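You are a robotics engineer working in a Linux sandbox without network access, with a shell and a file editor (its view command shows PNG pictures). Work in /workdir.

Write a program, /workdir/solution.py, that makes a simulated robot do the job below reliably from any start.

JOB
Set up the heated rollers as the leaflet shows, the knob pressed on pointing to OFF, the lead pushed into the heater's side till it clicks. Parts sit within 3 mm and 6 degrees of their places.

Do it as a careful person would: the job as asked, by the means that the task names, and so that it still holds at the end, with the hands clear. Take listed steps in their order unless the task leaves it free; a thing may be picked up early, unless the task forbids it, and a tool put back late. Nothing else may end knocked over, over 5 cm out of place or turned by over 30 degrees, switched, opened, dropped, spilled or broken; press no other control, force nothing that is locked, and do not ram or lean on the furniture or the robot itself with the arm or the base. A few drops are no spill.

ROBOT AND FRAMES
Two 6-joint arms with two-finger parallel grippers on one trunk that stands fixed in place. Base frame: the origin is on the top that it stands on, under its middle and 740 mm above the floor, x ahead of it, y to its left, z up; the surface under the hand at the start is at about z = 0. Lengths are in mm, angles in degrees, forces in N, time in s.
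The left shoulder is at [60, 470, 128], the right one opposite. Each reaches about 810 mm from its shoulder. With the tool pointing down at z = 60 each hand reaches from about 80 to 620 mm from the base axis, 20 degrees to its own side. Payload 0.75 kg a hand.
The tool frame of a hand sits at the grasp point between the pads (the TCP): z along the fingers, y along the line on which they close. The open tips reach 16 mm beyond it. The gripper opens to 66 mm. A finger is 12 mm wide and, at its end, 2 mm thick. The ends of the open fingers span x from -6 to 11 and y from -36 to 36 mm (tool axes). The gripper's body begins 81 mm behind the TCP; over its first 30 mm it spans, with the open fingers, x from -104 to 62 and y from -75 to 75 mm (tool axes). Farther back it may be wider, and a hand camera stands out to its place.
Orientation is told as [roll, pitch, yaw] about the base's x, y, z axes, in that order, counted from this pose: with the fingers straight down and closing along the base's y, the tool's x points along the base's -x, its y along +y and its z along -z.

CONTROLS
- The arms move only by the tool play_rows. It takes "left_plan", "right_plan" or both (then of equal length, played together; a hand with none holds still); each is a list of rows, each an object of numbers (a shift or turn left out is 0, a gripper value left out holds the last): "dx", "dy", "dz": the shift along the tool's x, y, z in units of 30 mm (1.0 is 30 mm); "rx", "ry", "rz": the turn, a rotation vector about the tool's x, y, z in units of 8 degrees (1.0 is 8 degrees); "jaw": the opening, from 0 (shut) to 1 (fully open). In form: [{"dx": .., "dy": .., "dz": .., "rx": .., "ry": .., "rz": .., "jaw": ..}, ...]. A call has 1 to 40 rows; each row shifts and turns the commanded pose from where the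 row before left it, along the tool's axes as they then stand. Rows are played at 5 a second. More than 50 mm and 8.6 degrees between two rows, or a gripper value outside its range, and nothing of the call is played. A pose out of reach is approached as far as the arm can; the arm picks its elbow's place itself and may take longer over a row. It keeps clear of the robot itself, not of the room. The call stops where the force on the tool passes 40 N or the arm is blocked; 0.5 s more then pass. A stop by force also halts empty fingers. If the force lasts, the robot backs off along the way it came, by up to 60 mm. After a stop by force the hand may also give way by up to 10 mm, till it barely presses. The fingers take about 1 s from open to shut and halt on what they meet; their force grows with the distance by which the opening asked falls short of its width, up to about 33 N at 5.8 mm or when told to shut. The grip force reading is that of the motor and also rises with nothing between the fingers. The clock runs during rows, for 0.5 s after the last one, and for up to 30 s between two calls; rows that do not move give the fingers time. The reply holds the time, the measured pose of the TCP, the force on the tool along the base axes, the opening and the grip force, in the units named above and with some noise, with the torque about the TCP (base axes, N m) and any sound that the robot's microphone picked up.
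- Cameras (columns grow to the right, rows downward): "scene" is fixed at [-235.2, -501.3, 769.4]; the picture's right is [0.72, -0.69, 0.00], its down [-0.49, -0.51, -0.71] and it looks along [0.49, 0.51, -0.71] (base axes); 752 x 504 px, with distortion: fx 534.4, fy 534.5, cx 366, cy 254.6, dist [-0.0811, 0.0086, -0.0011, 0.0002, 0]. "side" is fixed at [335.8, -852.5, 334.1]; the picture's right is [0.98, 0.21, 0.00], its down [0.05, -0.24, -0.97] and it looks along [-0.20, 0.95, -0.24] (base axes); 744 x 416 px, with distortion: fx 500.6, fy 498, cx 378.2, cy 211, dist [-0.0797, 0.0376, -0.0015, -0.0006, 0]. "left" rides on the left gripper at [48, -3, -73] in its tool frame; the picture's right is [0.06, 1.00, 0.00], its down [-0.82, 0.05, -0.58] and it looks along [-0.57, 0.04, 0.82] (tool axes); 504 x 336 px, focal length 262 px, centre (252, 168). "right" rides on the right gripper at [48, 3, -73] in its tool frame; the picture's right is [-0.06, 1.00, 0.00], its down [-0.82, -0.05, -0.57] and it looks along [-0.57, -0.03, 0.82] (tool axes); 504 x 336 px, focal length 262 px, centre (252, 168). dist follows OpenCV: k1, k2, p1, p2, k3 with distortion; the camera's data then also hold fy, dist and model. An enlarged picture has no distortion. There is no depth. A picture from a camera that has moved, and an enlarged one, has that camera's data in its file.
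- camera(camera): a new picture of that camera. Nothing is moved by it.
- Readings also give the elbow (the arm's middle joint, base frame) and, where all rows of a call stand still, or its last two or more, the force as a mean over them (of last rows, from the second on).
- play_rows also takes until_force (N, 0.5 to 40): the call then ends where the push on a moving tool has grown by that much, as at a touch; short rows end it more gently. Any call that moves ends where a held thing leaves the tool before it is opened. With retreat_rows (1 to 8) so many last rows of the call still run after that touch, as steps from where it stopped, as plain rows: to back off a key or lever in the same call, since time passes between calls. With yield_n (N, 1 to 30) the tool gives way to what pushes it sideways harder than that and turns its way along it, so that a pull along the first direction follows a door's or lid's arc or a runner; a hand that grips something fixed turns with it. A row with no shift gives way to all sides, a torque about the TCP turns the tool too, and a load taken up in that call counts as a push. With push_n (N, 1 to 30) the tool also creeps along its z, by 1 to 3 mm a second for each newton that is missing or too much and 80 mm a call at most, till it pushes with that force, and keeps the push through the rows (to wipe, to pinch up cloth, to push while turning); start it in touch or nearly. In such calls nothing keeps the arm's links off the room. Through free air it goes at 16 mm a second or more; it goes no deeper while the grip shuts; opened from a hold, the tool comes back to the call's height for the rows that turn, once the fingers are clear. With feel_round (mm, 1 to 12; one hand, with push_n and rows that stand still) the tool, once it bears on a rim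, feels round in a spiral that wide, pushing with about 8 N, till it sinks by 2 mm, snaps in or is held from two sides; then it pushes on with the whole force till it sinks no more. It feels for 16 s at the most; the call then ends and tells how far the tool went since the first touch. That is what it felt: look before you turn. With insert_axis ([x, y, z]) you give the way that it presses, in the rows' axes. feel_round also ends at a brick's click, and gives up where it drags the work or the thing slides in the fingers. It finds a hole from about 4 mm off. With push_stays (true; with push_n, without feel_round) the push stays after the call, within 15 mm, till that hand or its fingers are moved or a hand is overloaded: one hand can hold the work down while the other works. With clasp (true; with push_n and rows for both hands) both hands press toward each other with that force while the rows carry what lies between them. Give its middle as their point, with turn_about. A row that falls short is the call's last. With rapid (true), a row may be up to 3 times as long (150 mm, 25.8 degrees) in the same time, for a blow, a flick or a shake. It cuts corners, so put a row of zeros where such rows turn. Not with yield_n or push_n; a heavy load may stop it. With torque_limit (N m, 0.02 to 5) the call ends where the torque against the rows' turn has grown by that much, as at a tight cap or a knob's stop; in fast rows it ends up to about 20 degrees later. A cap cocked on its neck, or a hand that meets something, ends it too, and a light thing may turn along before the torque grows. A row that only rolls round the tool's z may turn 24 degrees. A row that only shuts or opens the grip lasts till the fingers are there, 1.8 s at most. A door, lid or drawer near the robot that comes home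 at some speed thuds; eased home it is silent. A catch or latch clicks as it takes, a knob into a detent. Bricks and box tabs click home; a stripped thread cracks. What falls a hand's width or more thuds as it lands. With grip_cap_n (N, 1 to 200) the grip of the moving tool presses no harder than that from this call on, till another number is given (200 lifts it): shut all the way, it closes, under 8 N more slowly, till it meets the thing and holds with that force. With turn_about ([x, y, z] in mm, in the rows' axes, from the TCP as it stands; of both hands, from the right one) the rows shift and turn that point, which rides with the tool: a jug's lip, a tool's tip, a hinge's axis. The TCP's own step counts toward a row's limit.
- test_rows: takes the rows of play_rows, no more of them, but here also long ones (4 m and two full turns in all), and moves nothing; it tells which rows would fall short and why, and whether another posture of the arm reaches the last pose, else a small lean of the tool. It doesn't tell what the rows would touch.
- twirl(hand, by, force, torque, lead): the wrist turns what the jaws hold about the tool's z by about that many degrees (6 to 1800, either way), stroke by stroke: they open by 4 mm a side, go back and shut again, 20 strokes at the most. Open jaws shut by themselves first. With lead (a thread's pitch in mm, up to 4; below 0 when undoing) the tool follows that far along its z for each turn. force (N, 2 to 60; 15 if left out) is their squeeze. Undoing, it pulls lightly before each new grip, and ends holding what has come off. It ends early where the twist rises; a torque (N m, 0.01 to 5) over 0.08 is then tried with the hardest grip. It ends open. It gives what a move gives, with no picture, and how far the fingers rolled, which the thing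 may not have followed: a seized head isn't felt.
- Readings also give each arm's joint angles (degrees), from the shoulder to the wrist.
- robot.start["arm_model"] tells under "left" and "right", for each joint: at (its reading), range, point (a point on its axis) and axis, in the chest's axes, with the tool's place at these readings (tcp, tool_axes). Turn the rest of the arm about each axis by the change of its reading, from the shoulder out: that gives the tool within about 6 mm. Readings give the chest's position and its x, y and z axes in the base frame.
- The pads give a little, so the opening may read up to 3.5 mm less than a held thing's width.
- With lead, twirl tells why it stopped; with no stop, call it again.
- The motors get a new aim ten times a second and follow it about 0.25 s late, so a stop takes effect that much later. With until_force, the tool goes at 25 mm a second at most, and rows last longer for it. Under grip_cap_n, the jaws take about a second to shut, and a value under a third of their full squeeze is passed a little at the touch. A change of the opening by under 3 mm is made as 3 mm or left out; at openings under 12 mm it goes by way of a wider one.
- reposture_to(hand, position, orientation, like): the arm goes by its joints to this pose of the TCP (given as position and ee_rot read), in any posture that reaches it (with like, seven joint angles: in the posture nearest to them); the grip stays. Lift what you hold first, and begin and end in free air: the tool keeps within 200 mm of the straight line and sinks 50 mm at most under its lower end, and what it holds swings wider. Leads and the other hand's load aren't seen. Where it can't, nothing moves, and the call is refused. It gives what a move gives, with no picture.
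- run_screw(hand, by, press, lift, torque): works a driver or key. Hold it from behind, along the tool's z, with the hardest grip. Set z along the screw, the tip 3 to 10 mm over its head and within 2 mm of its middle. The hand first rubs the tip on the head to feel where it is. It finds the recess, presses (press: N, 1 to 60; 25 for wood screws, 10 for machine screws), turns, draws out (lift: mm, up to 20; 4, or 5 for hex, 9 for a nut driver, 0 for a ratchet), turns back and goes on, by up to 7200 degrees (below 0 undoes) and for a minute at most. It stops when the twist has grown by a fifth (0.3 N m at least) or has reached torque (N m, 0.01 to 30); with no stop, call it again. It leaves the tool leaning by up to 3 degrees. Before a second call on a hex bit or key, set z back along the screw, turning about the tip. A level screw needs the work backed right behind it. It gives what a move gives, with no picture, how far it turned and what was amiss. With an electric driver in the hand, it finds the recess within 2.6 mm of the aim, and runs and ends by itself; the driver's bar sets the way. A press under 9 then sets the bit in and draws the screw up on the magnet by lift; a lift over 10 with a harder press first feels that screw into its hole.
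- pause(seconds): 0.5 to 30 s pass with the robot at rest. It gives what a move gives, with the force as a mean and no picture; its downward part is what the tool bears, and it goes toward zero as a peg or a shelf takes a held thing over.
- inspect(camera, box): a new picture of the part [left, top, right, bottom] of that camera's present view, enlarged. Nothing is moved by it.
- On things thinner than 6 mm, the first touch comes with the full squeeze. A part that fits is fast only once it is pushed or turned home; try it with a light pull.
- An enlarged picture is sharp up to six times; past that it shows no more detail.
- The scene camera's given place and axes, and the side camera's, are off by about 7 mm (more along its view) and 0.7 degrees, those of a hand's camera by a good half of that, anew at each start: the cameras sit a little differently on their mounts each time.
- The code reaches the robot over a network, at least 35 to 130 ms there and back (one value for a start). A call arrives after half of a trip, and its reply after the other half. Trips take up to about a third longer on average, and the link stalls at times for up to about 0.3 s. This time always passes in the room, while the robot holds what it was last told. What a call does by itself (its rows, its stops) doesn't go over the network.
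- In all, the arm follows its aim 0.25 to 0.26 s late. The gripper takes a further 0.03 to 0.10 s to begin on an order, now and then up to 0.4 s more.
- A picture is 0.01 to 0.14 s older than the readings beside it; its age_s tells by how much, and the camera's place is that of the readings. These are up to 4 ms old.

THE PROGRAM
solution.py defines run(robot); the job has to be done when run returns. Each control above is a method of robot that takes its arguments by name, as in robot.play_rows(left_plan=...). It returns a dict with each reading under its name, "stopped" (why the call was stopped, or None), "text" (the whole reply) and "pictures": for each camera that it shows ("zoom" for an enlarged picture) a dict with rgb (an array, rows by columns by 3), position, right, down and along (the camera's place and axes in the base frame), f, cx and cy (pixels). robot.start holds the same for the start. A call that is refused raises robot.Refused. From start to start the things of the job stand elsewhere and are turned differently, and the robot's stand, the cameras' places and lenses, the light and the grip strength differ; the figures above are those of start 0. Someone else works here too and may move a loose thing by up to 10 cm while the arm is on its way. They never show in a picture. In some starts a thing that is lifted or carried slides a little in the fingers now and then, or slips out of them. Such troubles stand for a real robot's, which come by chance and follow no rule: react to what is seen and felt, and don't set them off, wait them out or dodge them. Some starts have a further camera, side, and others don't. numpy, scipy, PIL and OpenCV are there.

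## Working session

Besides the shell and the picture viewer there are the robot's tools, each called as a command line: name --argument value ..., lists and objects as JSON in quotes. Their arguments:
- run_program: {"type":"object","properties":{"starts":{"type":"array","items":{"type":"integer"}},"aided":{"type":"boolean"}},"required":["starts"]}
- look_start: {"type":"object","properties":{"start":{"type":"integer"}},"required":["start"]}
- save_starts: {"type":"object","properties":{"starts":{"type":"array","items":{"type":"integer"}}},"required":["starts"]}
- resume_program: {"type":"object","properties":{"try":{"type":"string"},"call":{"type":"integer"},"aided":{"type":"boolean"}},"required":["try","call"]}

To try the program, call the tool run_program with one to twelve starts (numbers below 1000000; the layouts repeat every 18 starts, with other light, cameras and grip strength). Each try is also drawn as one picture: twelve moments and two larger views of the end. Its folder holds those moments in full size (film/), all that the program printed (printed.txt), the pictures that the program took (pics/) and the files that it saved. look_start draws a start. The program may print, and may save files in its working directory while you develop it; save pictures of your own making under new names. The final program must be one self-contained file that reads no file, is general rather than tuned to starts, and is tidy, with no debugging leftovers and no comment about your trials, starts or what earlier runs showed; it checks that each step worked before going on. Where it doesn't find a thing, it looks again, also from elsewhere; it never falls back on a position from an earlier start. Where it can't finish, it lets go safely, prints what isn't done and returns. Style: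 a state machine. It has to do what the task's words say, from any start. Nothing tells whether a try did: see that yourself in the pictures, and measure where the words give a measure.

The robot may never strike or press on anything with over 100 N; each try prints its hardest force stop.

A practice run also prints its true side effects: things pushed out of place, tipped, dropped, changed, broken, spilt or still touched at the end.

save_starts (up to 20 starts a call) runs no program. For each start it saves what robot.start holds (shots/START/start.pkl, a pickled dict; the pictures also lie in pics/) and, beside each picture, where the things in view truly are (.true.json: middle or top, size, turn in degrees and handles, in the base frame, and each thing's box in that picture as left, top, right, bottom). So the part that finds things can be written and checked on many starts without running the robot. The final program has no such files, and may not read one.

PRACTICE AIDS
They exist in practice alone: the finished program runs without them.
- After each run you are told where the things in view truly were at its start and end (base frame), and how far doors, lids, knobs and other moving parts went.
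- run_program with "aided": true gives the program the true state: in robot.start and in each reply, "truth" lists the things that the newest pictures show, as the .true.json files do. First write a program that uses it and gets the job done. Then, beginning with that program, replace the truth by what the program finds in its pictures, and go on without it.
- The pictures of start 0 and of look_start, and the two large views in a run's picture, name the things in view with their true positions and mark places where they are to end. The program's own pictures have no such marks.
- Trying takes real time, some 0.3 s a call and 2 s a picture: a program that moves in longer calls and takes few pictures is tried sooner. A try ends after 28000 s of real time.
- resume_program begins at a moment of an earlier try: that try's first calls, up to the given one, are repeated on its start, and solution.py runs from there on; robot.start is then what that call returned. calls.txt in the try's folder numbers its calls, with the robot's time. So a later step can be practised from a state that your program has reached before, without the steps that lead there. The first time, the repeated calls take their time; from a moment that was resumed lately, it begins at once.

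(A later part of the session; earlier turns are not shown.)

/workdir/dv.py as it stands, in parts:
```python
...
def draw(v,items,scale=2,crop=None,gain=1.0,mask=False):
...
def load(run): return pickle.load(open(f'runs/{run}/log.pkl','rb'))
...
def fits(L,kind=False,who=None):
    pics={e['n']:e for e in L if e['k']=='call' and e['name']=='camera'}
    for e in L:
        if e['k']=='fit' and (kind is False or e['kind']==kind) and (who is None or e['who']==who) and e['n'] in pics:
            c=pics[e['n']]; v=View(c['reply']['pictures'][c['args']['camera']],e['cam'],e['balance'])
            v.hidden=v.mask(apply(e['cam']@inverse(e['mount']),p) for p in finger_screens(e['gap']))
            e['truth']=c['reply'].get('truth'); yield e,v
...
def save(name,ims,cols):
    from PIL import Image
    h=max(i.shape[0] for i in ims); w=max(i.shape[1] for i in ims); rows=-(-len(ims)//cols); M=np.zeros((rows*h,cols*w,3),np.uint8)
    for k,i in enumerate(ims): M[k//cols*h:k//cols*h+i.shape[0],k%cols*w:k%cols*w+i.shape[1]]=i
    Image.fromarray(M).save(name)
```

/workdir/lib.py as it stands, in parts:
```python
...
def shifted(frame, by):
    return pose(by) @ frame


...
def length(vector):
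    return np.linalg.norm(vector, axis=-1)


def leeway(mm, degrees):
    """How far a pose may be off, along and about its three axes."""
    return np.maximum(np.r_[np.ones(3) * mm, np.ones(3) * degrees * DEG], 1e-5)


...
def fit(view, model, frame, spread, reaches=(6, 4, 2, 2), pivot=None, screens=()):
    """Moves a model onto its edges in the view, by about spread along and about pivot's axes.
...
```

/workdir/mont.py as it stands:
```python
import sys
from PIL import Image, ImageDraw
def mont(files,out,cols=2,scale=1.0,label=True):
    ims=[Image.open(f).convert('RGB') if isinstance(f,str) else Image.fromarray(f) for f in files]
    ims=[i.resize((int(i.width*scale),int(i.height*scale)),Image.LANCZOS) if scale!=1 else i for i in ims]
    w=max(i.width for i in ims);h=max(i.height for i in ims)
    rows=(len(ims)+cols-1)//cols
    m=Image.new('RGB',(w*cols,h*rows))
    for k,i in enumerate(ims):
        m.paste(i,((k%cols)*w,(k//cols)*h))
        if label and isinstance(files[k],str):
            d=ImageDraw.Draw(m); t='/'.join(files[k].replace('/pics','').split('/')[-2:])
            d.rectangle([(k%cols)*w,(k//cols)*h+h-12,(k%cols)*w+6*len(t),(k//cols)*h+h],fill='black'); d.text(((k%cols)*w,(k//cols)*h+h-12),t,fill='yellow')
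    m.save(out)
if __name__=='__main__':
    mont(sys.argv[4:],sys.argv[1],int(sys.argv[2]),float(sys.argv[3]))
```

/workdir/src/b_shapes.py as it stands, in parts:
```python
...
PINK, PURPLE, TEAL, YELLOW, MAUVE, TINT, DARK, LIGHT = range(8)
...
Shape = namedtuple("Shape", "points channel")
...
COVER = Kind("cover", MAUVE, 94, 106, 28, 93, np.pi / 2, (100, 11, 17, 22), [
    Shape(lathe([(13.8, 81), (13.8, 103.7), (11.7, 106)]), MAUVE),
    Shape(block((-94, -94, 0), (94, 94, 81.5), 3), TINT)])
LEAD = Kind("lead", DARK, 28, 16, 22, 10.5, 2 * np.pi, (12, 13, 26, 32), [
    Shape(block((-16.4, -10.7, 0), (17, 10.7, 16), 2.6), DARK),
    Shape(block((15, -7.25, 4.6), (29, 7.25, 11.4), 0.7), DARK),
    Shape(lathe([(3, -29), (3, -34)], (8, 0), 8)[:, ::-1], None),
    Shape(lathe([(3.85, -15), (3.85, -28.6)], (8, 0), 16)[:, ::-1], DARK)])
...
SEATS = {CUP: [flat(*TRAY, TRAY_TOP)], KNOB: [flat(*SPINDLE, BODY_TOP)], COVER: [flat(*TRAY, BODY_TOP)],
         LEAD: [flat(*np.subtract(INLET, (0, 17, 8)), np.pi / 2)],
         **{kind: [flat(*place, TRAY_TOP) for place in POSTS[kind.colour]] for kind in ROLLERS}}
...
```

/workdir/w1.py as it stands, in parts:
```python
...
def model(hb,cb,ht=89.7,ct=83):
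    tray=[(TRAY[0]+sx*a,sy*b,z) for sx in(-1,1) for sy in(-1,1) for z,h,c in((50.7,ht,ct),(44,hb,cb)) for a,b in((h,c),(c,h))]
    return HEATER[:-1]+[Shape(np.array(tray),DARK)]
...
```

```bash
cd /workdir && for s in 1 2 3 6 7 9 12; do n=$(grep -n '^[0-9]* [0-9]*    lead \[' runs/014_start$s/log.txt | head -1 | cut -d: -f1); echo start $s; tail -n +$n runs/014_start$s/log.txt | grep -E "gap|push|snap" | cut -c1-130| sed 's/  */ /g; s/push to goal//' | head -n -1; done
cat > w2.py <<'E'
from dv import *
ims=[]
for s,what in [(7,COVER),(12,COVER),(2,COVER),(7,LEAD),(12,LEAD),(2,LEAD)]:
    st,L=load(f'014_start{s}')
    for e,v in fits(L,who='is_seated'):
        if length((e['frame']-SEATS[what][0])[:3,3])<4:
            ims.append(draw(v,[(what.model,e['out'][0],e['screens'])],2)[::,::]); break
save('v/a.png',[cv2.resize(i,None,fx=.66,fy=.66,interpolation=cv2.INTER_AREA) for i in ims],3)
E
python w2.py
```

```text
start 1
356 554 gap 20.8 33.1
365 566  [0.5 -12.3 0.4] lag [0.5 -5.3 0.4] rot [-0.6 0.1 0.2] F [-5.5 -16.9 8.7] 
366 567  [0.6 -12.1 0.4] lag [0.6 -2.8 0.4] rot [-0.6 0.1 0.2] F [-5.7 -17.3 8.8] [0.0 5.0 -0.0]
367 568  [0.3 -9.2 1.0] lag [0.3 -0.1 1.0] rot [-0.1 0.1 0.3] F [-3.7 -11.4 2.5] [0.0 10.0 -0.0]
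368 570  [0.1 -6.4 0.7] lag [0.1 -0.2 0.7] rot [0.2 -0.1 0.4] F [-4.4 -17.3 0.9] [0.0 15.0 -0.0]
369 572 HEARD ['heard: snap'] None
369 572  [0.0 -2.2 0.9] lag [0.0 1.2 0.9] rot [0.3 -0.1 0.3] F [-3.6 -15.4 -0.2] [0.0 20.0 -0.0]
start 2
412 643 gap 21.0 22.9
421 653  [0.3 -11.2 0.3] lag [0.3 -4.2 0.3] rot [-0.3 0.2 -0.0] F [-5.8 -13.4 4.3] 
422 654  [-0.2 -9.4 0.3] lag [-0.2 -1.2 0.3] rot [-0.0 0.3 0.1] F [-4.5 -8.9 2.5] [0.0 5.0 -0.0]
423 656  [0.1 -6.9 0.5] lag [0.1 -0.5 0.5] rot [-0.2 -0.0 0.4] F [-5.9 -12.7 0.8] [0.0 10.0 -0.0]
424 657  [-0.2 -5.2 0.4] lag [-0.2 -1.3 0.4] rot [-0.2 0.1 0.5] F [-6.3 -18.9 3.7] [0.0 15.0 -0.0]
425 658 HEARD ['heard: snap'] None
425 658  [0.2 -2.0 0.2] lag [0.2 0.2 0.2] rot [0.1 -0.3 0.3] F [-3.9 -15.0 -1.5] [0.0 20.0 -0.0]
start 3
389 596 gap 21.1 30.4
398 606  [0.1 -8.7 -0.4] lag [0.1 -1.7 -0.4] rot [-0.3 0.1 0.2] F [-4.7 -11.8 3.5] 
399 608  [0.3 -6.1 -0.2] lag [0.3 -0.4 -0.2] rot [0.1 0.0 0.3] F [-5.2 -12.0 5.0] [0.0 5.0 -0.0]
400 609  [0.2 -4.6 -0.3] lag [0.2 -1.4 -0.3] rot [-0.3 -0.0 0.2] F [-7.6 -19.0 4.7] [0.0 10.0 -0.0]
401 611 HEARD ['heard: snap'] None
401 611  [0.3 -0.8 -0.4] lag [0.3 0.8 -0.4] rot [0.0 -0.3 0.1] F [-4.8 -14.1 1.2] [0.0 15.0 -0.0]
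start 6
389 589 gap 20.9 29.1
399 600  [-0.2 -9.8 -0.1] lag [-0.2 -2.8 -0.1] rot [-0.1 0.0 -0.1] F [-3.0 -9.8 1.8] 
400 601  [-0.2 -8.7 0.0] lag [-0.2 -1.9 0.0] rot [-0.3 -0.1 -0.1] F [-2.9 -10.3 1.5] [0.0 5.0 -0.0]
401 603  [-0.2 -5.8 -0.2] lag [-0.2 -0.2 -0.2] rot [0.1 -0.2 0.2] F [-3.2 -12.9 2.0] [0.0 10.0 -0.0]
402 604  [-0.0 -4.4 -0.1] lag [-0.0 -1.6 -0.1] rot [0.1 -0.2 0.3] F [-5.7 -20.9 3.0] [0.0 15.0 -0.0]
403 606 HEARD ['heard: snap'] None
403 606  [-0.3 -0.8 -0.1] lag [-0.3 0.7 -0.1] rot [0.2 -0.2 0.2] F [-3.7 -13.2 -2.4] [0.0 20.0 -0.0]
start 7
788 988 gap 21.0 24.5
797 998  [0.8 -10.8 -0.5] lag [0.8 -3.8 -0.5] rot [-0.2 0.1 0.1] F [-6.0 -12.9 7.1] 
798 1000  [0.3 -10.2 -0.3] lag [0.3 -2.4 -0.3] rot [-0.1 0.2 0.5] F [-5.6 -13.1 4.4] [0.0 5.0 -0.0]
799 1001  [-0.1 -6.5 -0.3] lag [-0.1 0.6 -0.3] rot [0.3 0.0 0.0] F [-4.5 -8.1 0.4] [0.0 10.0 -0.0]
800 1003  [-0.0 -5.2 -0.3] lag [-0.0 -1.6 -0.3] rot [0.3 -0.2 0.1] F [-6.4 -16.0 0.9] [0.0 15.0 -0.0]
801 1005  [0.1 -4.3 -0.4] lag [0.1 -2.2 -0.4] rot [0.2 -0.3 0.4] F [-6.6 -20.1 1.0] [0.0 20.0 -0.0]
802 1006 HEARD ['heard: snap'] None
802 1006  [0.0 -0.2 -0.2] lag [0.0 1.1 -0.2] rot [0.2 -0.2 0.1] F [-5.4 -14.8 -4.8] [0.0 25.0 -0.0]
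start 9
392 607 gap 20.7 27.6
401 617  [0.4 -10.1 0.3] lag [0.4 -3.1 0.3] rot [-0.5 0.1 0.3] F [-7.4 -14.2 5.8] 
402 619  [0.1 -8.8 0.7] lag [0.1 -1.7 0.7] rot [-0.5 0.0 0.2] F [-5.8 -11.3 1.4] [0.0 5.0 -0.0]
403 620  [0.0 -5.7 0.6] lag [0.0 0.0 0.6] rot [-0.4 0.1 0.3] F [-4.9 -12.5 2.9] [0.0 10.0 -0.0]
404 622  [0.1 -4.8 0.6] lag [0.1 -2.1 0.6] rot [-0.4 0.1 0.3] F [-7.3 -19.9 2.3] [0.0 15.0 -0.0]
405 623  [-0.2 -4.2 0.8] lag [-0.2 -2.4 0.8] rot [-0.6 0.1 0.4] F [-9.1 -22.3 2.7] [0.0 20.0 -0.0]
406 624 HEARD ['heard: snap'] None
406 624  [0.0 -0.2 0.6] lag [0.0 1.0 0.6] rot [-0.2 -0.1 0.3] F [-5.4 -18.5 -1.3] [0.0 25.0 -0.0]
start 12
413 630 gap 20.7 33.1
426 644  [-0.1 -9.8 0.2] lag [-0.1 -2.8 0.2] rot [-0.1 0.3 -0.0] F [-4.6 -9.1 2.5] 
427 645  [-0.0 -9.4 0.3] lag [-0.0 -2.6 0.3] rot [-0.2 0.0 -0.0] F [-5.0 -9.5 0.6] [0.0 5.0 -0.0]
428 647  [-0.2 -7.1 0.5] lag [-0.2 -0.7 0.5] rot [-0.1 0.0 -0.0] F [-2.4 -9.6 -1.7] [0.0 10.0 -0.0]
429 648  [-0.0 -5.4 0.2] lag [-0.0 -1.3 0.2] rot [-0.2 0.0 0.1] F [-6.7 -17.4 1.8] [0.0 15.0 -0.0]
430 650 HEARD ['heard: snap'] None
430 650  [0.0 -0.7 0.4] lag [0.0 1.7 0.4] rot [-0.0 -0.1 0.0] F [-3.5 -12.5 -0.8] [0.0 20.0 -0.0]
```

View /workdir/v/a.png

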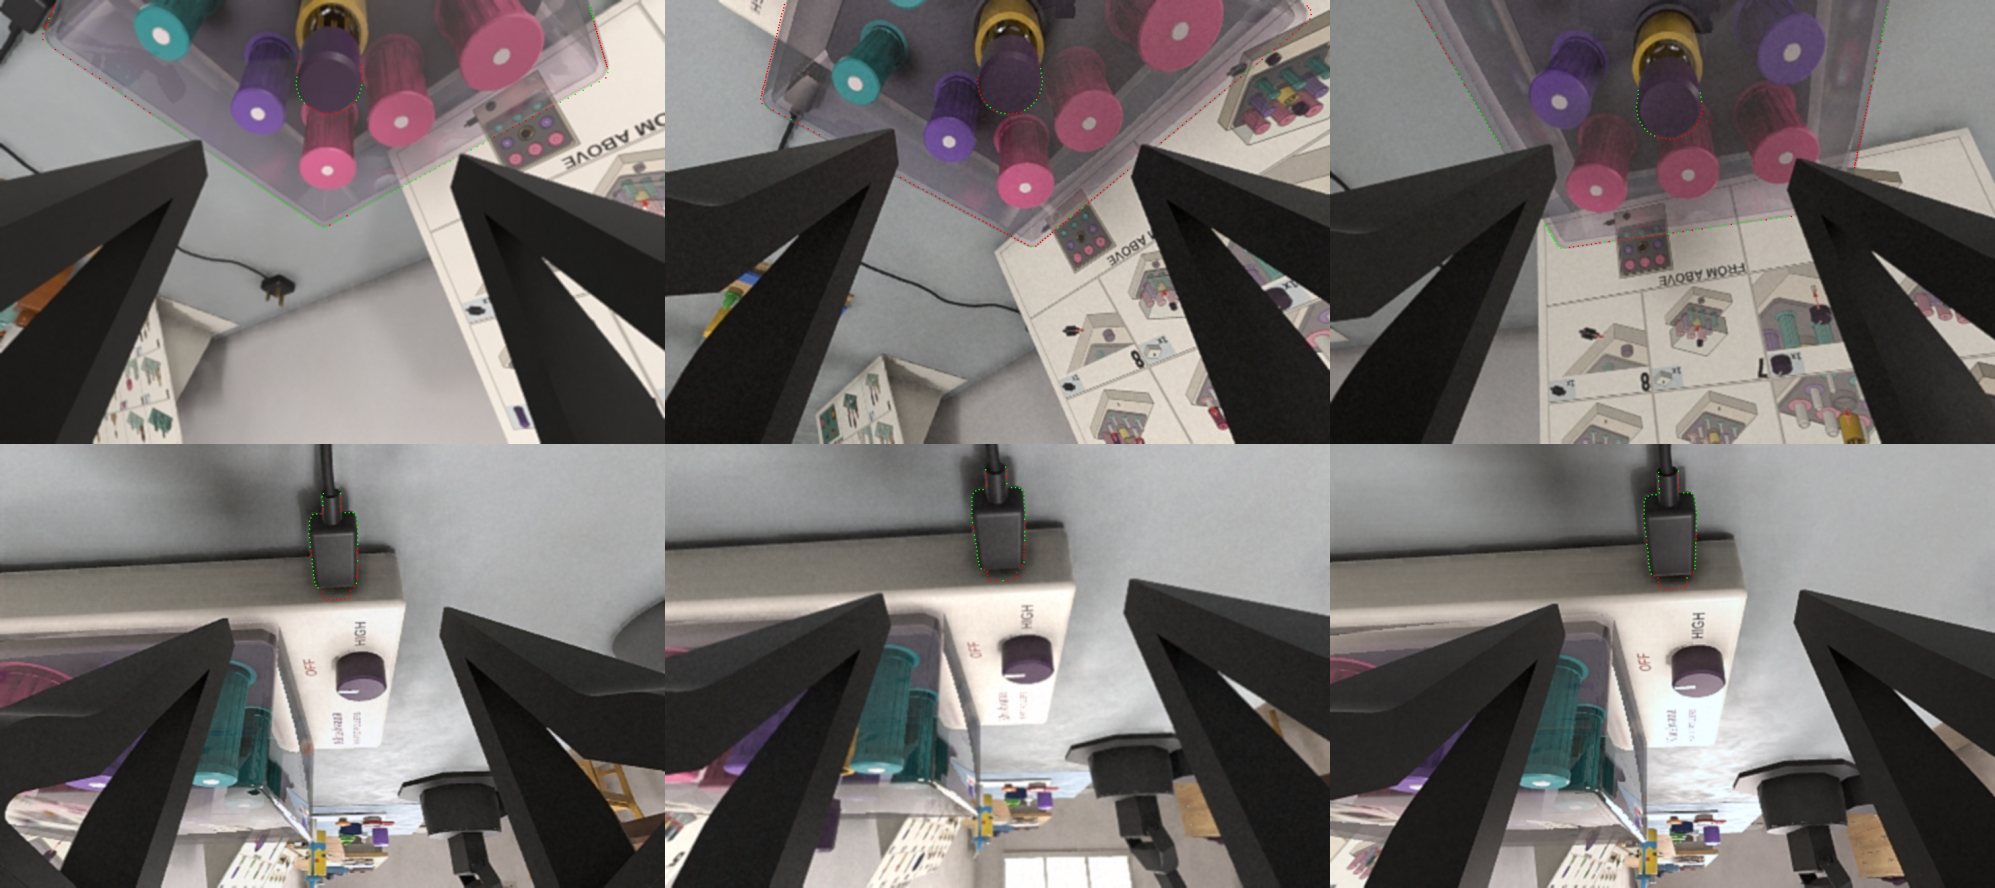

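```bash
cd /workdir && grep -E "FORGET|SLID|HEATER MOVED|thud|seat None" runs/014_start*/log.txt | cut -c1-170 | head -30; grep -h HEARD runs/014_start*/log.txt | sed 's/^[0-9 ]*//' | cut -c1-60 | sort | uniq -c
cat > w3.py <<'E'
from dv import *
for s in (1,2,3,6,7,9,12,13):
    st,L=load(f'014_start{s}'); done=set()
    for e,v in fits(L,who='is_seated'):
        for K in (COVER,LEAD):
            if length((e['frame']-SEATS[K][0])[:3,3])<4 and K not in done:
                done.add(K); out=[]
                Ms=[K.model[:1],K.model]+([[Shape(K.model[0].points,DARK)],[Shape(K.model[0].points,DARK),K.model[1]]] if K is COVER else [K.model[:1]+K.model[2:]])
                for M in Ms:
                    r=[]
                    for d in (0,7):
                        g=shifted(e['frame'],(d*.7,-d*.7,0))
                        f=fit(v,M,g,leeway((3,3,.3),(0,0,5)),(8,5,3,2,2),None,e['screens']); r.append('%.2f/%.1f'%(f.support,length((f.frame-g)[:3,3])))
                    out.append(' '.join(r))
                print(s,K.name,' | '.join(out))
E
python w3.py | sort -k2,2 -s
```

```text
runs/014_start0/log.txt:65 139 SLIDE
runs/014_start0/log.txt:95 177 SLIDE
runs/014_start0/log.txt:106 193 SLIDE
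runs/014_start0/log.txt:117 207 SLIDE
runs/014_start0/log.txt:145 246 SLIDE
runs/014_start0/log.txt:172 285 SLIDE
runs/014_start0/log.txt:200 321 SLIDE
runs/014_start0/log.txt:227 359 SLIDE
runs/014_start0/log.txt:257 399 SLIDE
runs/014_start0/log.txt:270 415 SLIDE
runs/014_start0/log.txt:288 437     SLID sup 0.98 [2.0 2.9 3.0 0.5 -0.5 0.0] T-me [-1.3 -2.6 1.7] tilt 0 yaw -0
runs/014_start0/log.txt:297 451 SLIDE
runs/014_start0/log.txt:324 486 SLIDE
runs/014_start0/log.txt:417 626     FORGET knob [-107.0 10.0 127.0]
runs/014_start0/log.txt:422 631     HEATER MOVED [-13.3 -22.3 0.0 0.0 0.0 5.4]
runs/014_start1/log.txt:56 129     SLID sup 0.95 [0.9 0.8 2.1 0.2 -0.1 0.0] T-me [1.2 -4.2 -0.7] tilt 0 yaw 0
runs/014_start1/log.txt:64 142 SLIDE
runs/014_start1/log.txt:91 185 SLIDE
runs/014_start1/log.txt:118 226 SLIDE
runs/014_start1/log.txt:144 262 SLIDE
runs/014_start1/log.txt:170 296 SLIDE
runs/014_start1/log.txt:197 335 SLIDE
runs/014_start1/log.txt:216 357     SLID sup 0.93 [0.3 -0.1 -1.5 0.7 -1.8 0.1] T-me [-0.6 -0.2 0.6] tilt 1 yaw -0
runs/014_start1/log.txt:224 370 SLIDE
runs/014_start1/log.txt:253 407 SLIDE
runs/014_start1/log.txt:276 438     SLID sup 0.86 [0.3 0.2 2.7 1.1 -1.9 0.0] T-me [0.1 0.6 -2.9] tilt 0 yaw -0
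runs/014_start1/log.txt:279 443 SLIDE
runs/014_start12/log.txt:65 147 SLIDE
runs/014_start12/log.txt:91 183 SLIDE
runs/014_start12/log.txt:109 205     SLID sup 0.95 [0.1 3.9 3.2 0.2 -0.3 0.1] T-me [-1.5 2.1 -3.2] tilt 0 yaw -0
     17 HEARD ['heard: snap'] None
      1 HEARD ['stops so far: 1, the hardest at 40 N', 'stopped in r
      1 HEARD ['stops so far: 1, the hardest at 40 N'] None
      2 HEARD ['stops so far: 2, the hardest at 40 N', 'stopped in r
     73 HEARD ['stops so far: 2, the hardest at 40 N'] None
1 cover 0.59/1.0 0.21/1.5 | 0.83/0.8 0.83/7.6 | 0.22/3.0 0.06/1.3 | 0.72/0.7 0.72/7.5
2 cover 0.50/0.8 0.50/6.0 | 0.82/1.0 0.62/2.4 | 0.38/0.7 0.31/2.8 | 0.76/1.0 0.58/2.4
3 cover 0.64/0.1 0.61/6.8 | 0.74/1.4 0.74/5.7 | 0.24/1.0 0.15/5.4 | 0.69/1.6 0.45/2.5
6 cover 0.61/0.3 0.61/6.4 | 0.67/1.0 0.42/2.5 | 0.12/0.5 0.18/6.2 | 0.45/0.8 0.40/2.5
7 cover 0.32/0.4 0.24/0.5 | 0.75/0.8 0.61/3.3 | 0.22/1.0 0.12/0.4 | 0.71/0.8 0.58/3.3
9 cover 0.50/1.5 0.47/7.9 | 0.82/0.5 0.69/3.5 | 0.19/0.7 0.15/7.1 | 0.79/0.5 0.67/3.5
12 cover 0.53/2.0 0.23/2.7 | 0.75/1.3 0.58/3.6 | 0.25/0.6 0.15/3.3 | 0.69/1.3 0.55/3.7
13 cover 0.45/1.5 0.41/5.8 | 0.78/1.5 0.50/3.9 | 0.12/1.8 0.12/5.9 | 0.45/1.0 0.50/3.6
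1 lead 0.56/2.9 0.22/5.2 | 0.45/1.8 0.32/2.9 | 0.51/3.1 0.26/3.2
2 lead 0.69/1.3 0.32/3.5 | 0.68/1.3 0.40/3.4 | 0.72/1.3 0.32/3.7
3 lead 0.51/0.8 0.52/6.3 | 0.62/1.2 0.27/3.9 | 0.50/0.9 0.17/5.6
6 lead 0.65/0.7 0.25/4.2 | 0.62/1.0 0.31/4.4 | 0.74/0.7 0.29/3.5
7 lead 0.56/0.3 0.54/6.7 | 0.52/0.2 0.26/2.1 | 0.56/0.4 0.26/3.9
9 lead 0.47/0.4 0.23/3.7 | 0.47/0.5 0.31/3.6 | 0.47/0.3 0.27/3.5
12 lead 0.60/0.2 0.36/5.4 | 0.59/0.3 0.30/4.3 | 0.61/0.2 0.30/3.7
13 lead 0.61/0.2 0.29/7.7 | 0.68/0.3 0.32/4.5 | 0.65/0.2 0.28/3.7
```

```bash
cd /workdir && grep -E "FORGET|SLID |HEATER MOVED|thud|seat None" runs/014_start*/log.txt | cut -c10-150 | sed 's/  */ /g'; echo; for s in 1 2 3 6 7 9 12 13; do grep -h "fit_held" runs/014_start$s/log.txt; done | awk '{k=$4; for(i=5;i<9;i++) if($i=="sup"){s=$(i+1)}; n[k]++; if(!(k in m)||s<m[k])m[k]=s; t[k]+=s} END{for(k in n)print k,n[k],m[k],t[k]/n[k]}'; sed -n '/^47 /,/^62 /p' runs/014_start1/log.txt | cut -c1-150; sed -n '/^100 /,/^115 /p' runs/014_start12/log.txt | cut -c1-150
```

```text
start0/log.txt:288 437 SLID sup 0.98 [2.0 2.9 3.0 0.5 -0.5 0.0] T-me [-1.3 -2.6 1.7] tilt 0 yaw -0
start0/log.txt:417 626 FORGET knob [-107.0 10.0 127.0]
start0/log.txt:422 631 HEATER MOVED [-13.3 -22.3 0.0 0.0 0.0 5.4]
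start1/log.txt:56 129 SLID sup 0.95 [0.9 0.8 2.1 0.2 -0.1 0.0] T-me [1.2 -4.2 -0.7] tilt 0 yaw 0
start1/log.txt:216 357 SLID sup 0.93 [0.3 -0.1 -1.5 0.7 -1.8 0.1] T-me [-0.6 -0.2 0.6] tilt 1 yaw -0
start1/log.txt:276 438 SLID sup 0.86 [0.3 0.2 2.7 1.1 -1.9 0.0] T-me [0.1 0.6 -2.9] tilt 0 yaw -0
start12/log.txt:109 205 SLID sup 0.95 [0.1 3.9 3.2 0.2 -0.3 0.1] T-me [-1.5 2.1 -3.2] tilt 0 yaw -0
start12/log.txt:151 266 medium roller [55.0 -208.7 0.0] seat None right cost 9.8 tilt 0 q [73.9 18.4 99.4 -1.1 62.4 1.7]
start12/log.txt:163 280 SLID sup 0.91 [0.3 0.5 3.8 -0.1 0.1 0.0] T-me [-1.4 -3.2 -2.1] tilt 0 yaw 0
start12/log.txt:207 350 FORGET medium roller [-57.6 -263.2 0.0]
start12/log.txt:207 350 FORGET medium roller [-57.6 -263.2 0.0]
start12/log.txt:269 436 FORGET small roller [105.0 -345.4 0.0]
start12/log.txt:269 436 FORGET small roller [105.0 -345.4 0.0]
start12/log.txt:387 594 SLID sup 0.58 [2.4 -2.0 -6.9 -0.3 -0.8 -2.1] T-me [-1.9 1.4 2.2] tilt 0 yaw 0
start13/log.txt:71 156 large roller [50.2 -178.9 0.0] seat None right cost 9.2 tilt 0 q [77.0 28.5 83.1 0.3 70.3 -1.9]
start13/log.txt:109 222 SLID sup 0.99 [0.2 0.4 4.8 -0.2 0.1 0.0] T-me [-1.7 -0.5 -2.3] tilt 0 yaw 0
start2/log.txt:71 151 large roller [69.8 -183.7 0.0] seat None right cost 9.3 tilt 0 q [79.4 40.6 61.5 -2.0 78.0 0.9]
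start2/log.txt:387 608 SLID sup 0.61 [0.4 -0.9 0.6 -0.7 -0.7 -0.0] T-me [0.0 -0.4 -0.1] tilt 1 yaw 0
start3/log.txt:214 347 SLID sup 0.97 [0.4 0.1 2.4 -0.7 -0.0 0.0] T-me [-1.4 -1.8 -1.0] tilt 0 yaw 0
start3/log.txt:303 472 SLID sup 1.00 [3.2 0.7 -0.4 1.1 -4.7 0.0] T-me [-1.8 -1.3 -0.2] tilt 3 yaw 0
start6/log.txt:319 493 FORGET knob [-218.7 191.7 0.0]
start6/log.txt:319 493 FORGET knob [-218.7 191.7 0.0]
start6/log.txt:337 518 SLID sup 1.00 [-0.4 -1.6 -1.2 -3.2 0.6 -0.2] T-me [-0.8 0.1 0.2] tilt 4 yaw 1
start7/log.txt:217 344 SLID sup 0.95 [-1.5 -0.8 -1.9 0.2 -0.3 -0.0] T-me [0.0 -0.7 -0.1] tilt 0 yaw -0
start7/log.txt:245 384 SLID sup 0.91 [-0.6 2.4 0.3 5.6 1.5 0.0] T-me [-0.0 0.5 -1.7] tilt 4 yaw -0
start7/log.txt:330 506 SLID sup 0.94 [1.3 0.1 -2.7 0.1 -0.7 0.3] T-me [1.7 1.8 2.2] tilt 1 yaw 0
start7/log.txt:391 572 SLID sup 0.59 [-0.3 0.0 2.7 -0.7 -0.3 0.1] T-me [0.4 -1.6 0.0] tilt 0 yaw -0
start7/log.txt:417 598 SLID sup 0.61 [-0.3 0.3 2.5 -0.3 -0.1 -0.3] T-me [0.8 -1.2 -1.0] tilt 0 yaw 0
start7/log.txt:470 652 SLID sup 0.56 [-1.3 1.9 3.4 -0.4 -0.1 -0.1] T-me [1.6 -3.1 -1.8] tilt 0 yaw 0
start7/log.txt:491 680 SLID sup 0.62 [1.9 -1.5 -1.2 0.5 -0.2 -0.3] T-me [-0.4 -0.1 -0.8] tilt 0 yaw -0
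start7/log.txt:765 955 SLID sup 0.61 [-1.5 1.9 3.0 -0.3 0.1 -0.4] T-me [1.2 -1.8 -1.4] tilt 0 yaw 0
start9/log.txt:114 214 SLID sup 0.92 [-0.4 2.1 0.7 1.0 0.3 -0.1] T-me [1.1 0.0 -0.2] tilt 0 yaw 0

small 74 0.32 0.845405
lead 26 0.54 0.708846
large 94 0.49 0.814362
medium 50 0.20 0.8586
pin 24 0.34 0.9525
knob 26 0.61 0.88
cover 62 0.05 0.54629
47 119     sight_heater sup 0.67 n 106 at tool [1.6 -9.3 7.1 0.7 0.1 0.2]
47 119     sight_parts pin cup sup 1.00 seen 1.00 [0.2 2.3 -0.0 0.1 -0.0 1.7] T-me [-0.4 -2.3 0.0] tilt 0 yaw -0
49 121     sight_heater sup 0.63 n 43 at tool [2.8 -1.8 -1.1 -0.2 -0.3 -0.0]
49 121     sight_parts pin cup sup 1.00 seen 1.00 [-1.0 1.7 0.1 0.1 -0.0 0.9] T-me [0.6 -4.0 -0.1] tilt 0 yaw 0
49 121 GRIP
54 128       gap 33.9 33.0
55 129       mv to goal [102.8 -148.6 -41.4] lag [-0.4 -0.4 -1.8]
56 129     fit_held pin cup sup 0.34 seen 0.75 [0.2 0.2 0.2 0.0 -0.0 0.0] T-me [1.9 -3.7 1.2] tilt 0 yaw -0
56 129     SLID sup 0.95 [0.9 0.8 2.1 0.2 -0.1 0.0] T-me [1.2 -4.2 -0.7] tilt 0 yaw 0
56 129     sight_heater sup 1.00 n 15 at tool [0.1 -0.8 -1.0 -0.1 -0.1 0.1]
56 129 CARRY
57 133       mv to goal [-0.7 -0.1 65.5] lag [-0.7 -0.1 -1.5]
58 133     fit_held pin cup sup 0.99 seen 0.77 [-0.1 -0.2 0.1 -0.1 0.0 0.0] T-me [0.7 -1.9 -0.6] tilt 0 yaw 0
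58 133     sight_heater sup 0.90 n 256 at tool [-0.9 2.0 1.3 -0.1 -0.0 -0.0]
58 133     sight_heater sup 0.90 n 256 at tool [-0.0 0.1 0.0 -0.0 -0.0 -0.0]
59 135       mv to goal [1.1 0.4 66.8] lag [1.1 0.4 -0.3]
59 135 ALIGN
60 137       mv to goal [-0.4 0.2 33.1] lag [-0.4 0.2 3.1]
61 137     fit_held pin cup sup 0.99 seen 0.76 [-0.0 -0.1 0.1 -0.1 0.0 0.0] T-me [-0.5 -0.0 0.8] tilt 1 yaw -0
61 137     sight_heater sup 0.93 n 277 at tool [0.1 -0.2 -0.1 -0.0 -0.0 -0.0]
61 137     sight_heater sup 0.93 n 278 at tool [0.0 -0.0 0.0 0.0 -0.0 -0.0]
62 139       mv to goal [0.0 -0.0 20.7] lag [0.0 -0.0 -0.3]
100 196     sight_heater sup 0.00 n 0 at tool [0.0 0.0 0.0 0.0 0.0 0.0]
100 196     sight_parts large roller sup 0.97 seen 0.98 [2.1 -2.9 0.3 0.1 -0.1 -7.0] T-me [-2.4 3.6 -0.3] tilt 0 yaw -0
102 198     sight_heater sup 0.00 n 0 at tool [0.0 0.0 0.0 0.0 0.0 0.0]
102 198     sight_parts large roller sup 0.96 seen 0.99 [-0.7 -1.3 0.5 -0.1 -0.1 6.8] T-me [-1.8 4.8 -0.5] tilt 0 yaw 0
102 198 GRIP
107 204       gap 34.0 33.2
108 205       mv to goal [-274.9 -298.8 -40.0] lag [0.2 -0.1 -1.0]
109 205     fit_held large roller sup 0.67 seen 0.71 [0.0 -0.3 1.4 -0.0 -0.0 -0.0] T-me [-2.0 6.1 -1.4] tilt 0 yaw -0
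109 205     SLID sup 0.95 [0.1 3.9 3.2 0.2 -0.3 0.1] T-me [-1.5 2.1 -3.2] tilt 0 yaw -0
109 205     sight_heater sup 0.00 n 0 at tool [0.0 0.0 0.0 0.0 0.0 0.0]
109 205 CARRY
110 211       mv to goal [-67.1 68.5 76.1] lag [3.9 -1.9 1.1]
111 211     fit_held large roller sup 0.91 seen 0.69 [0.0 -0.1 -0.0 -0.0 -0.0 0.0] T-me [2.2 -0.4 2.9] tilt 1 yaw 0
111 211     sight_heater sup 0.91 n 143 at tool [-2.4 1.0 -2.7 0.2 -0.1 0.1]
111 211     sight_heater sup 0.92 n 134 at tool [-0.1 0.2 0.0 0.0 -0.0 0.0]
112 214       mv to goal [-0.5 -0.1 73.8] lag [-0.5 -0.1 -1.2]
112 214 ALIGN
113 215       mv to goal [0.6 0.2 57.9] lag [0.6 0.2 1.9]
114 215     fit_held large roller sup 0.74 seen 0.69 [-0.1 0.0 0.0 -0.0 0.0 0.0] T-me [0.4 0.8 0.0] tilt 0 yaw -0
114 215     sight_heater sup 0.70 n 45 at tool [-0.0 -0.2 -0.9 -0.2 0.1 -0.1]
115 217       mv to goal [-0.7 0.1 49.0] lag [-0.7 0.1 2.0]
```

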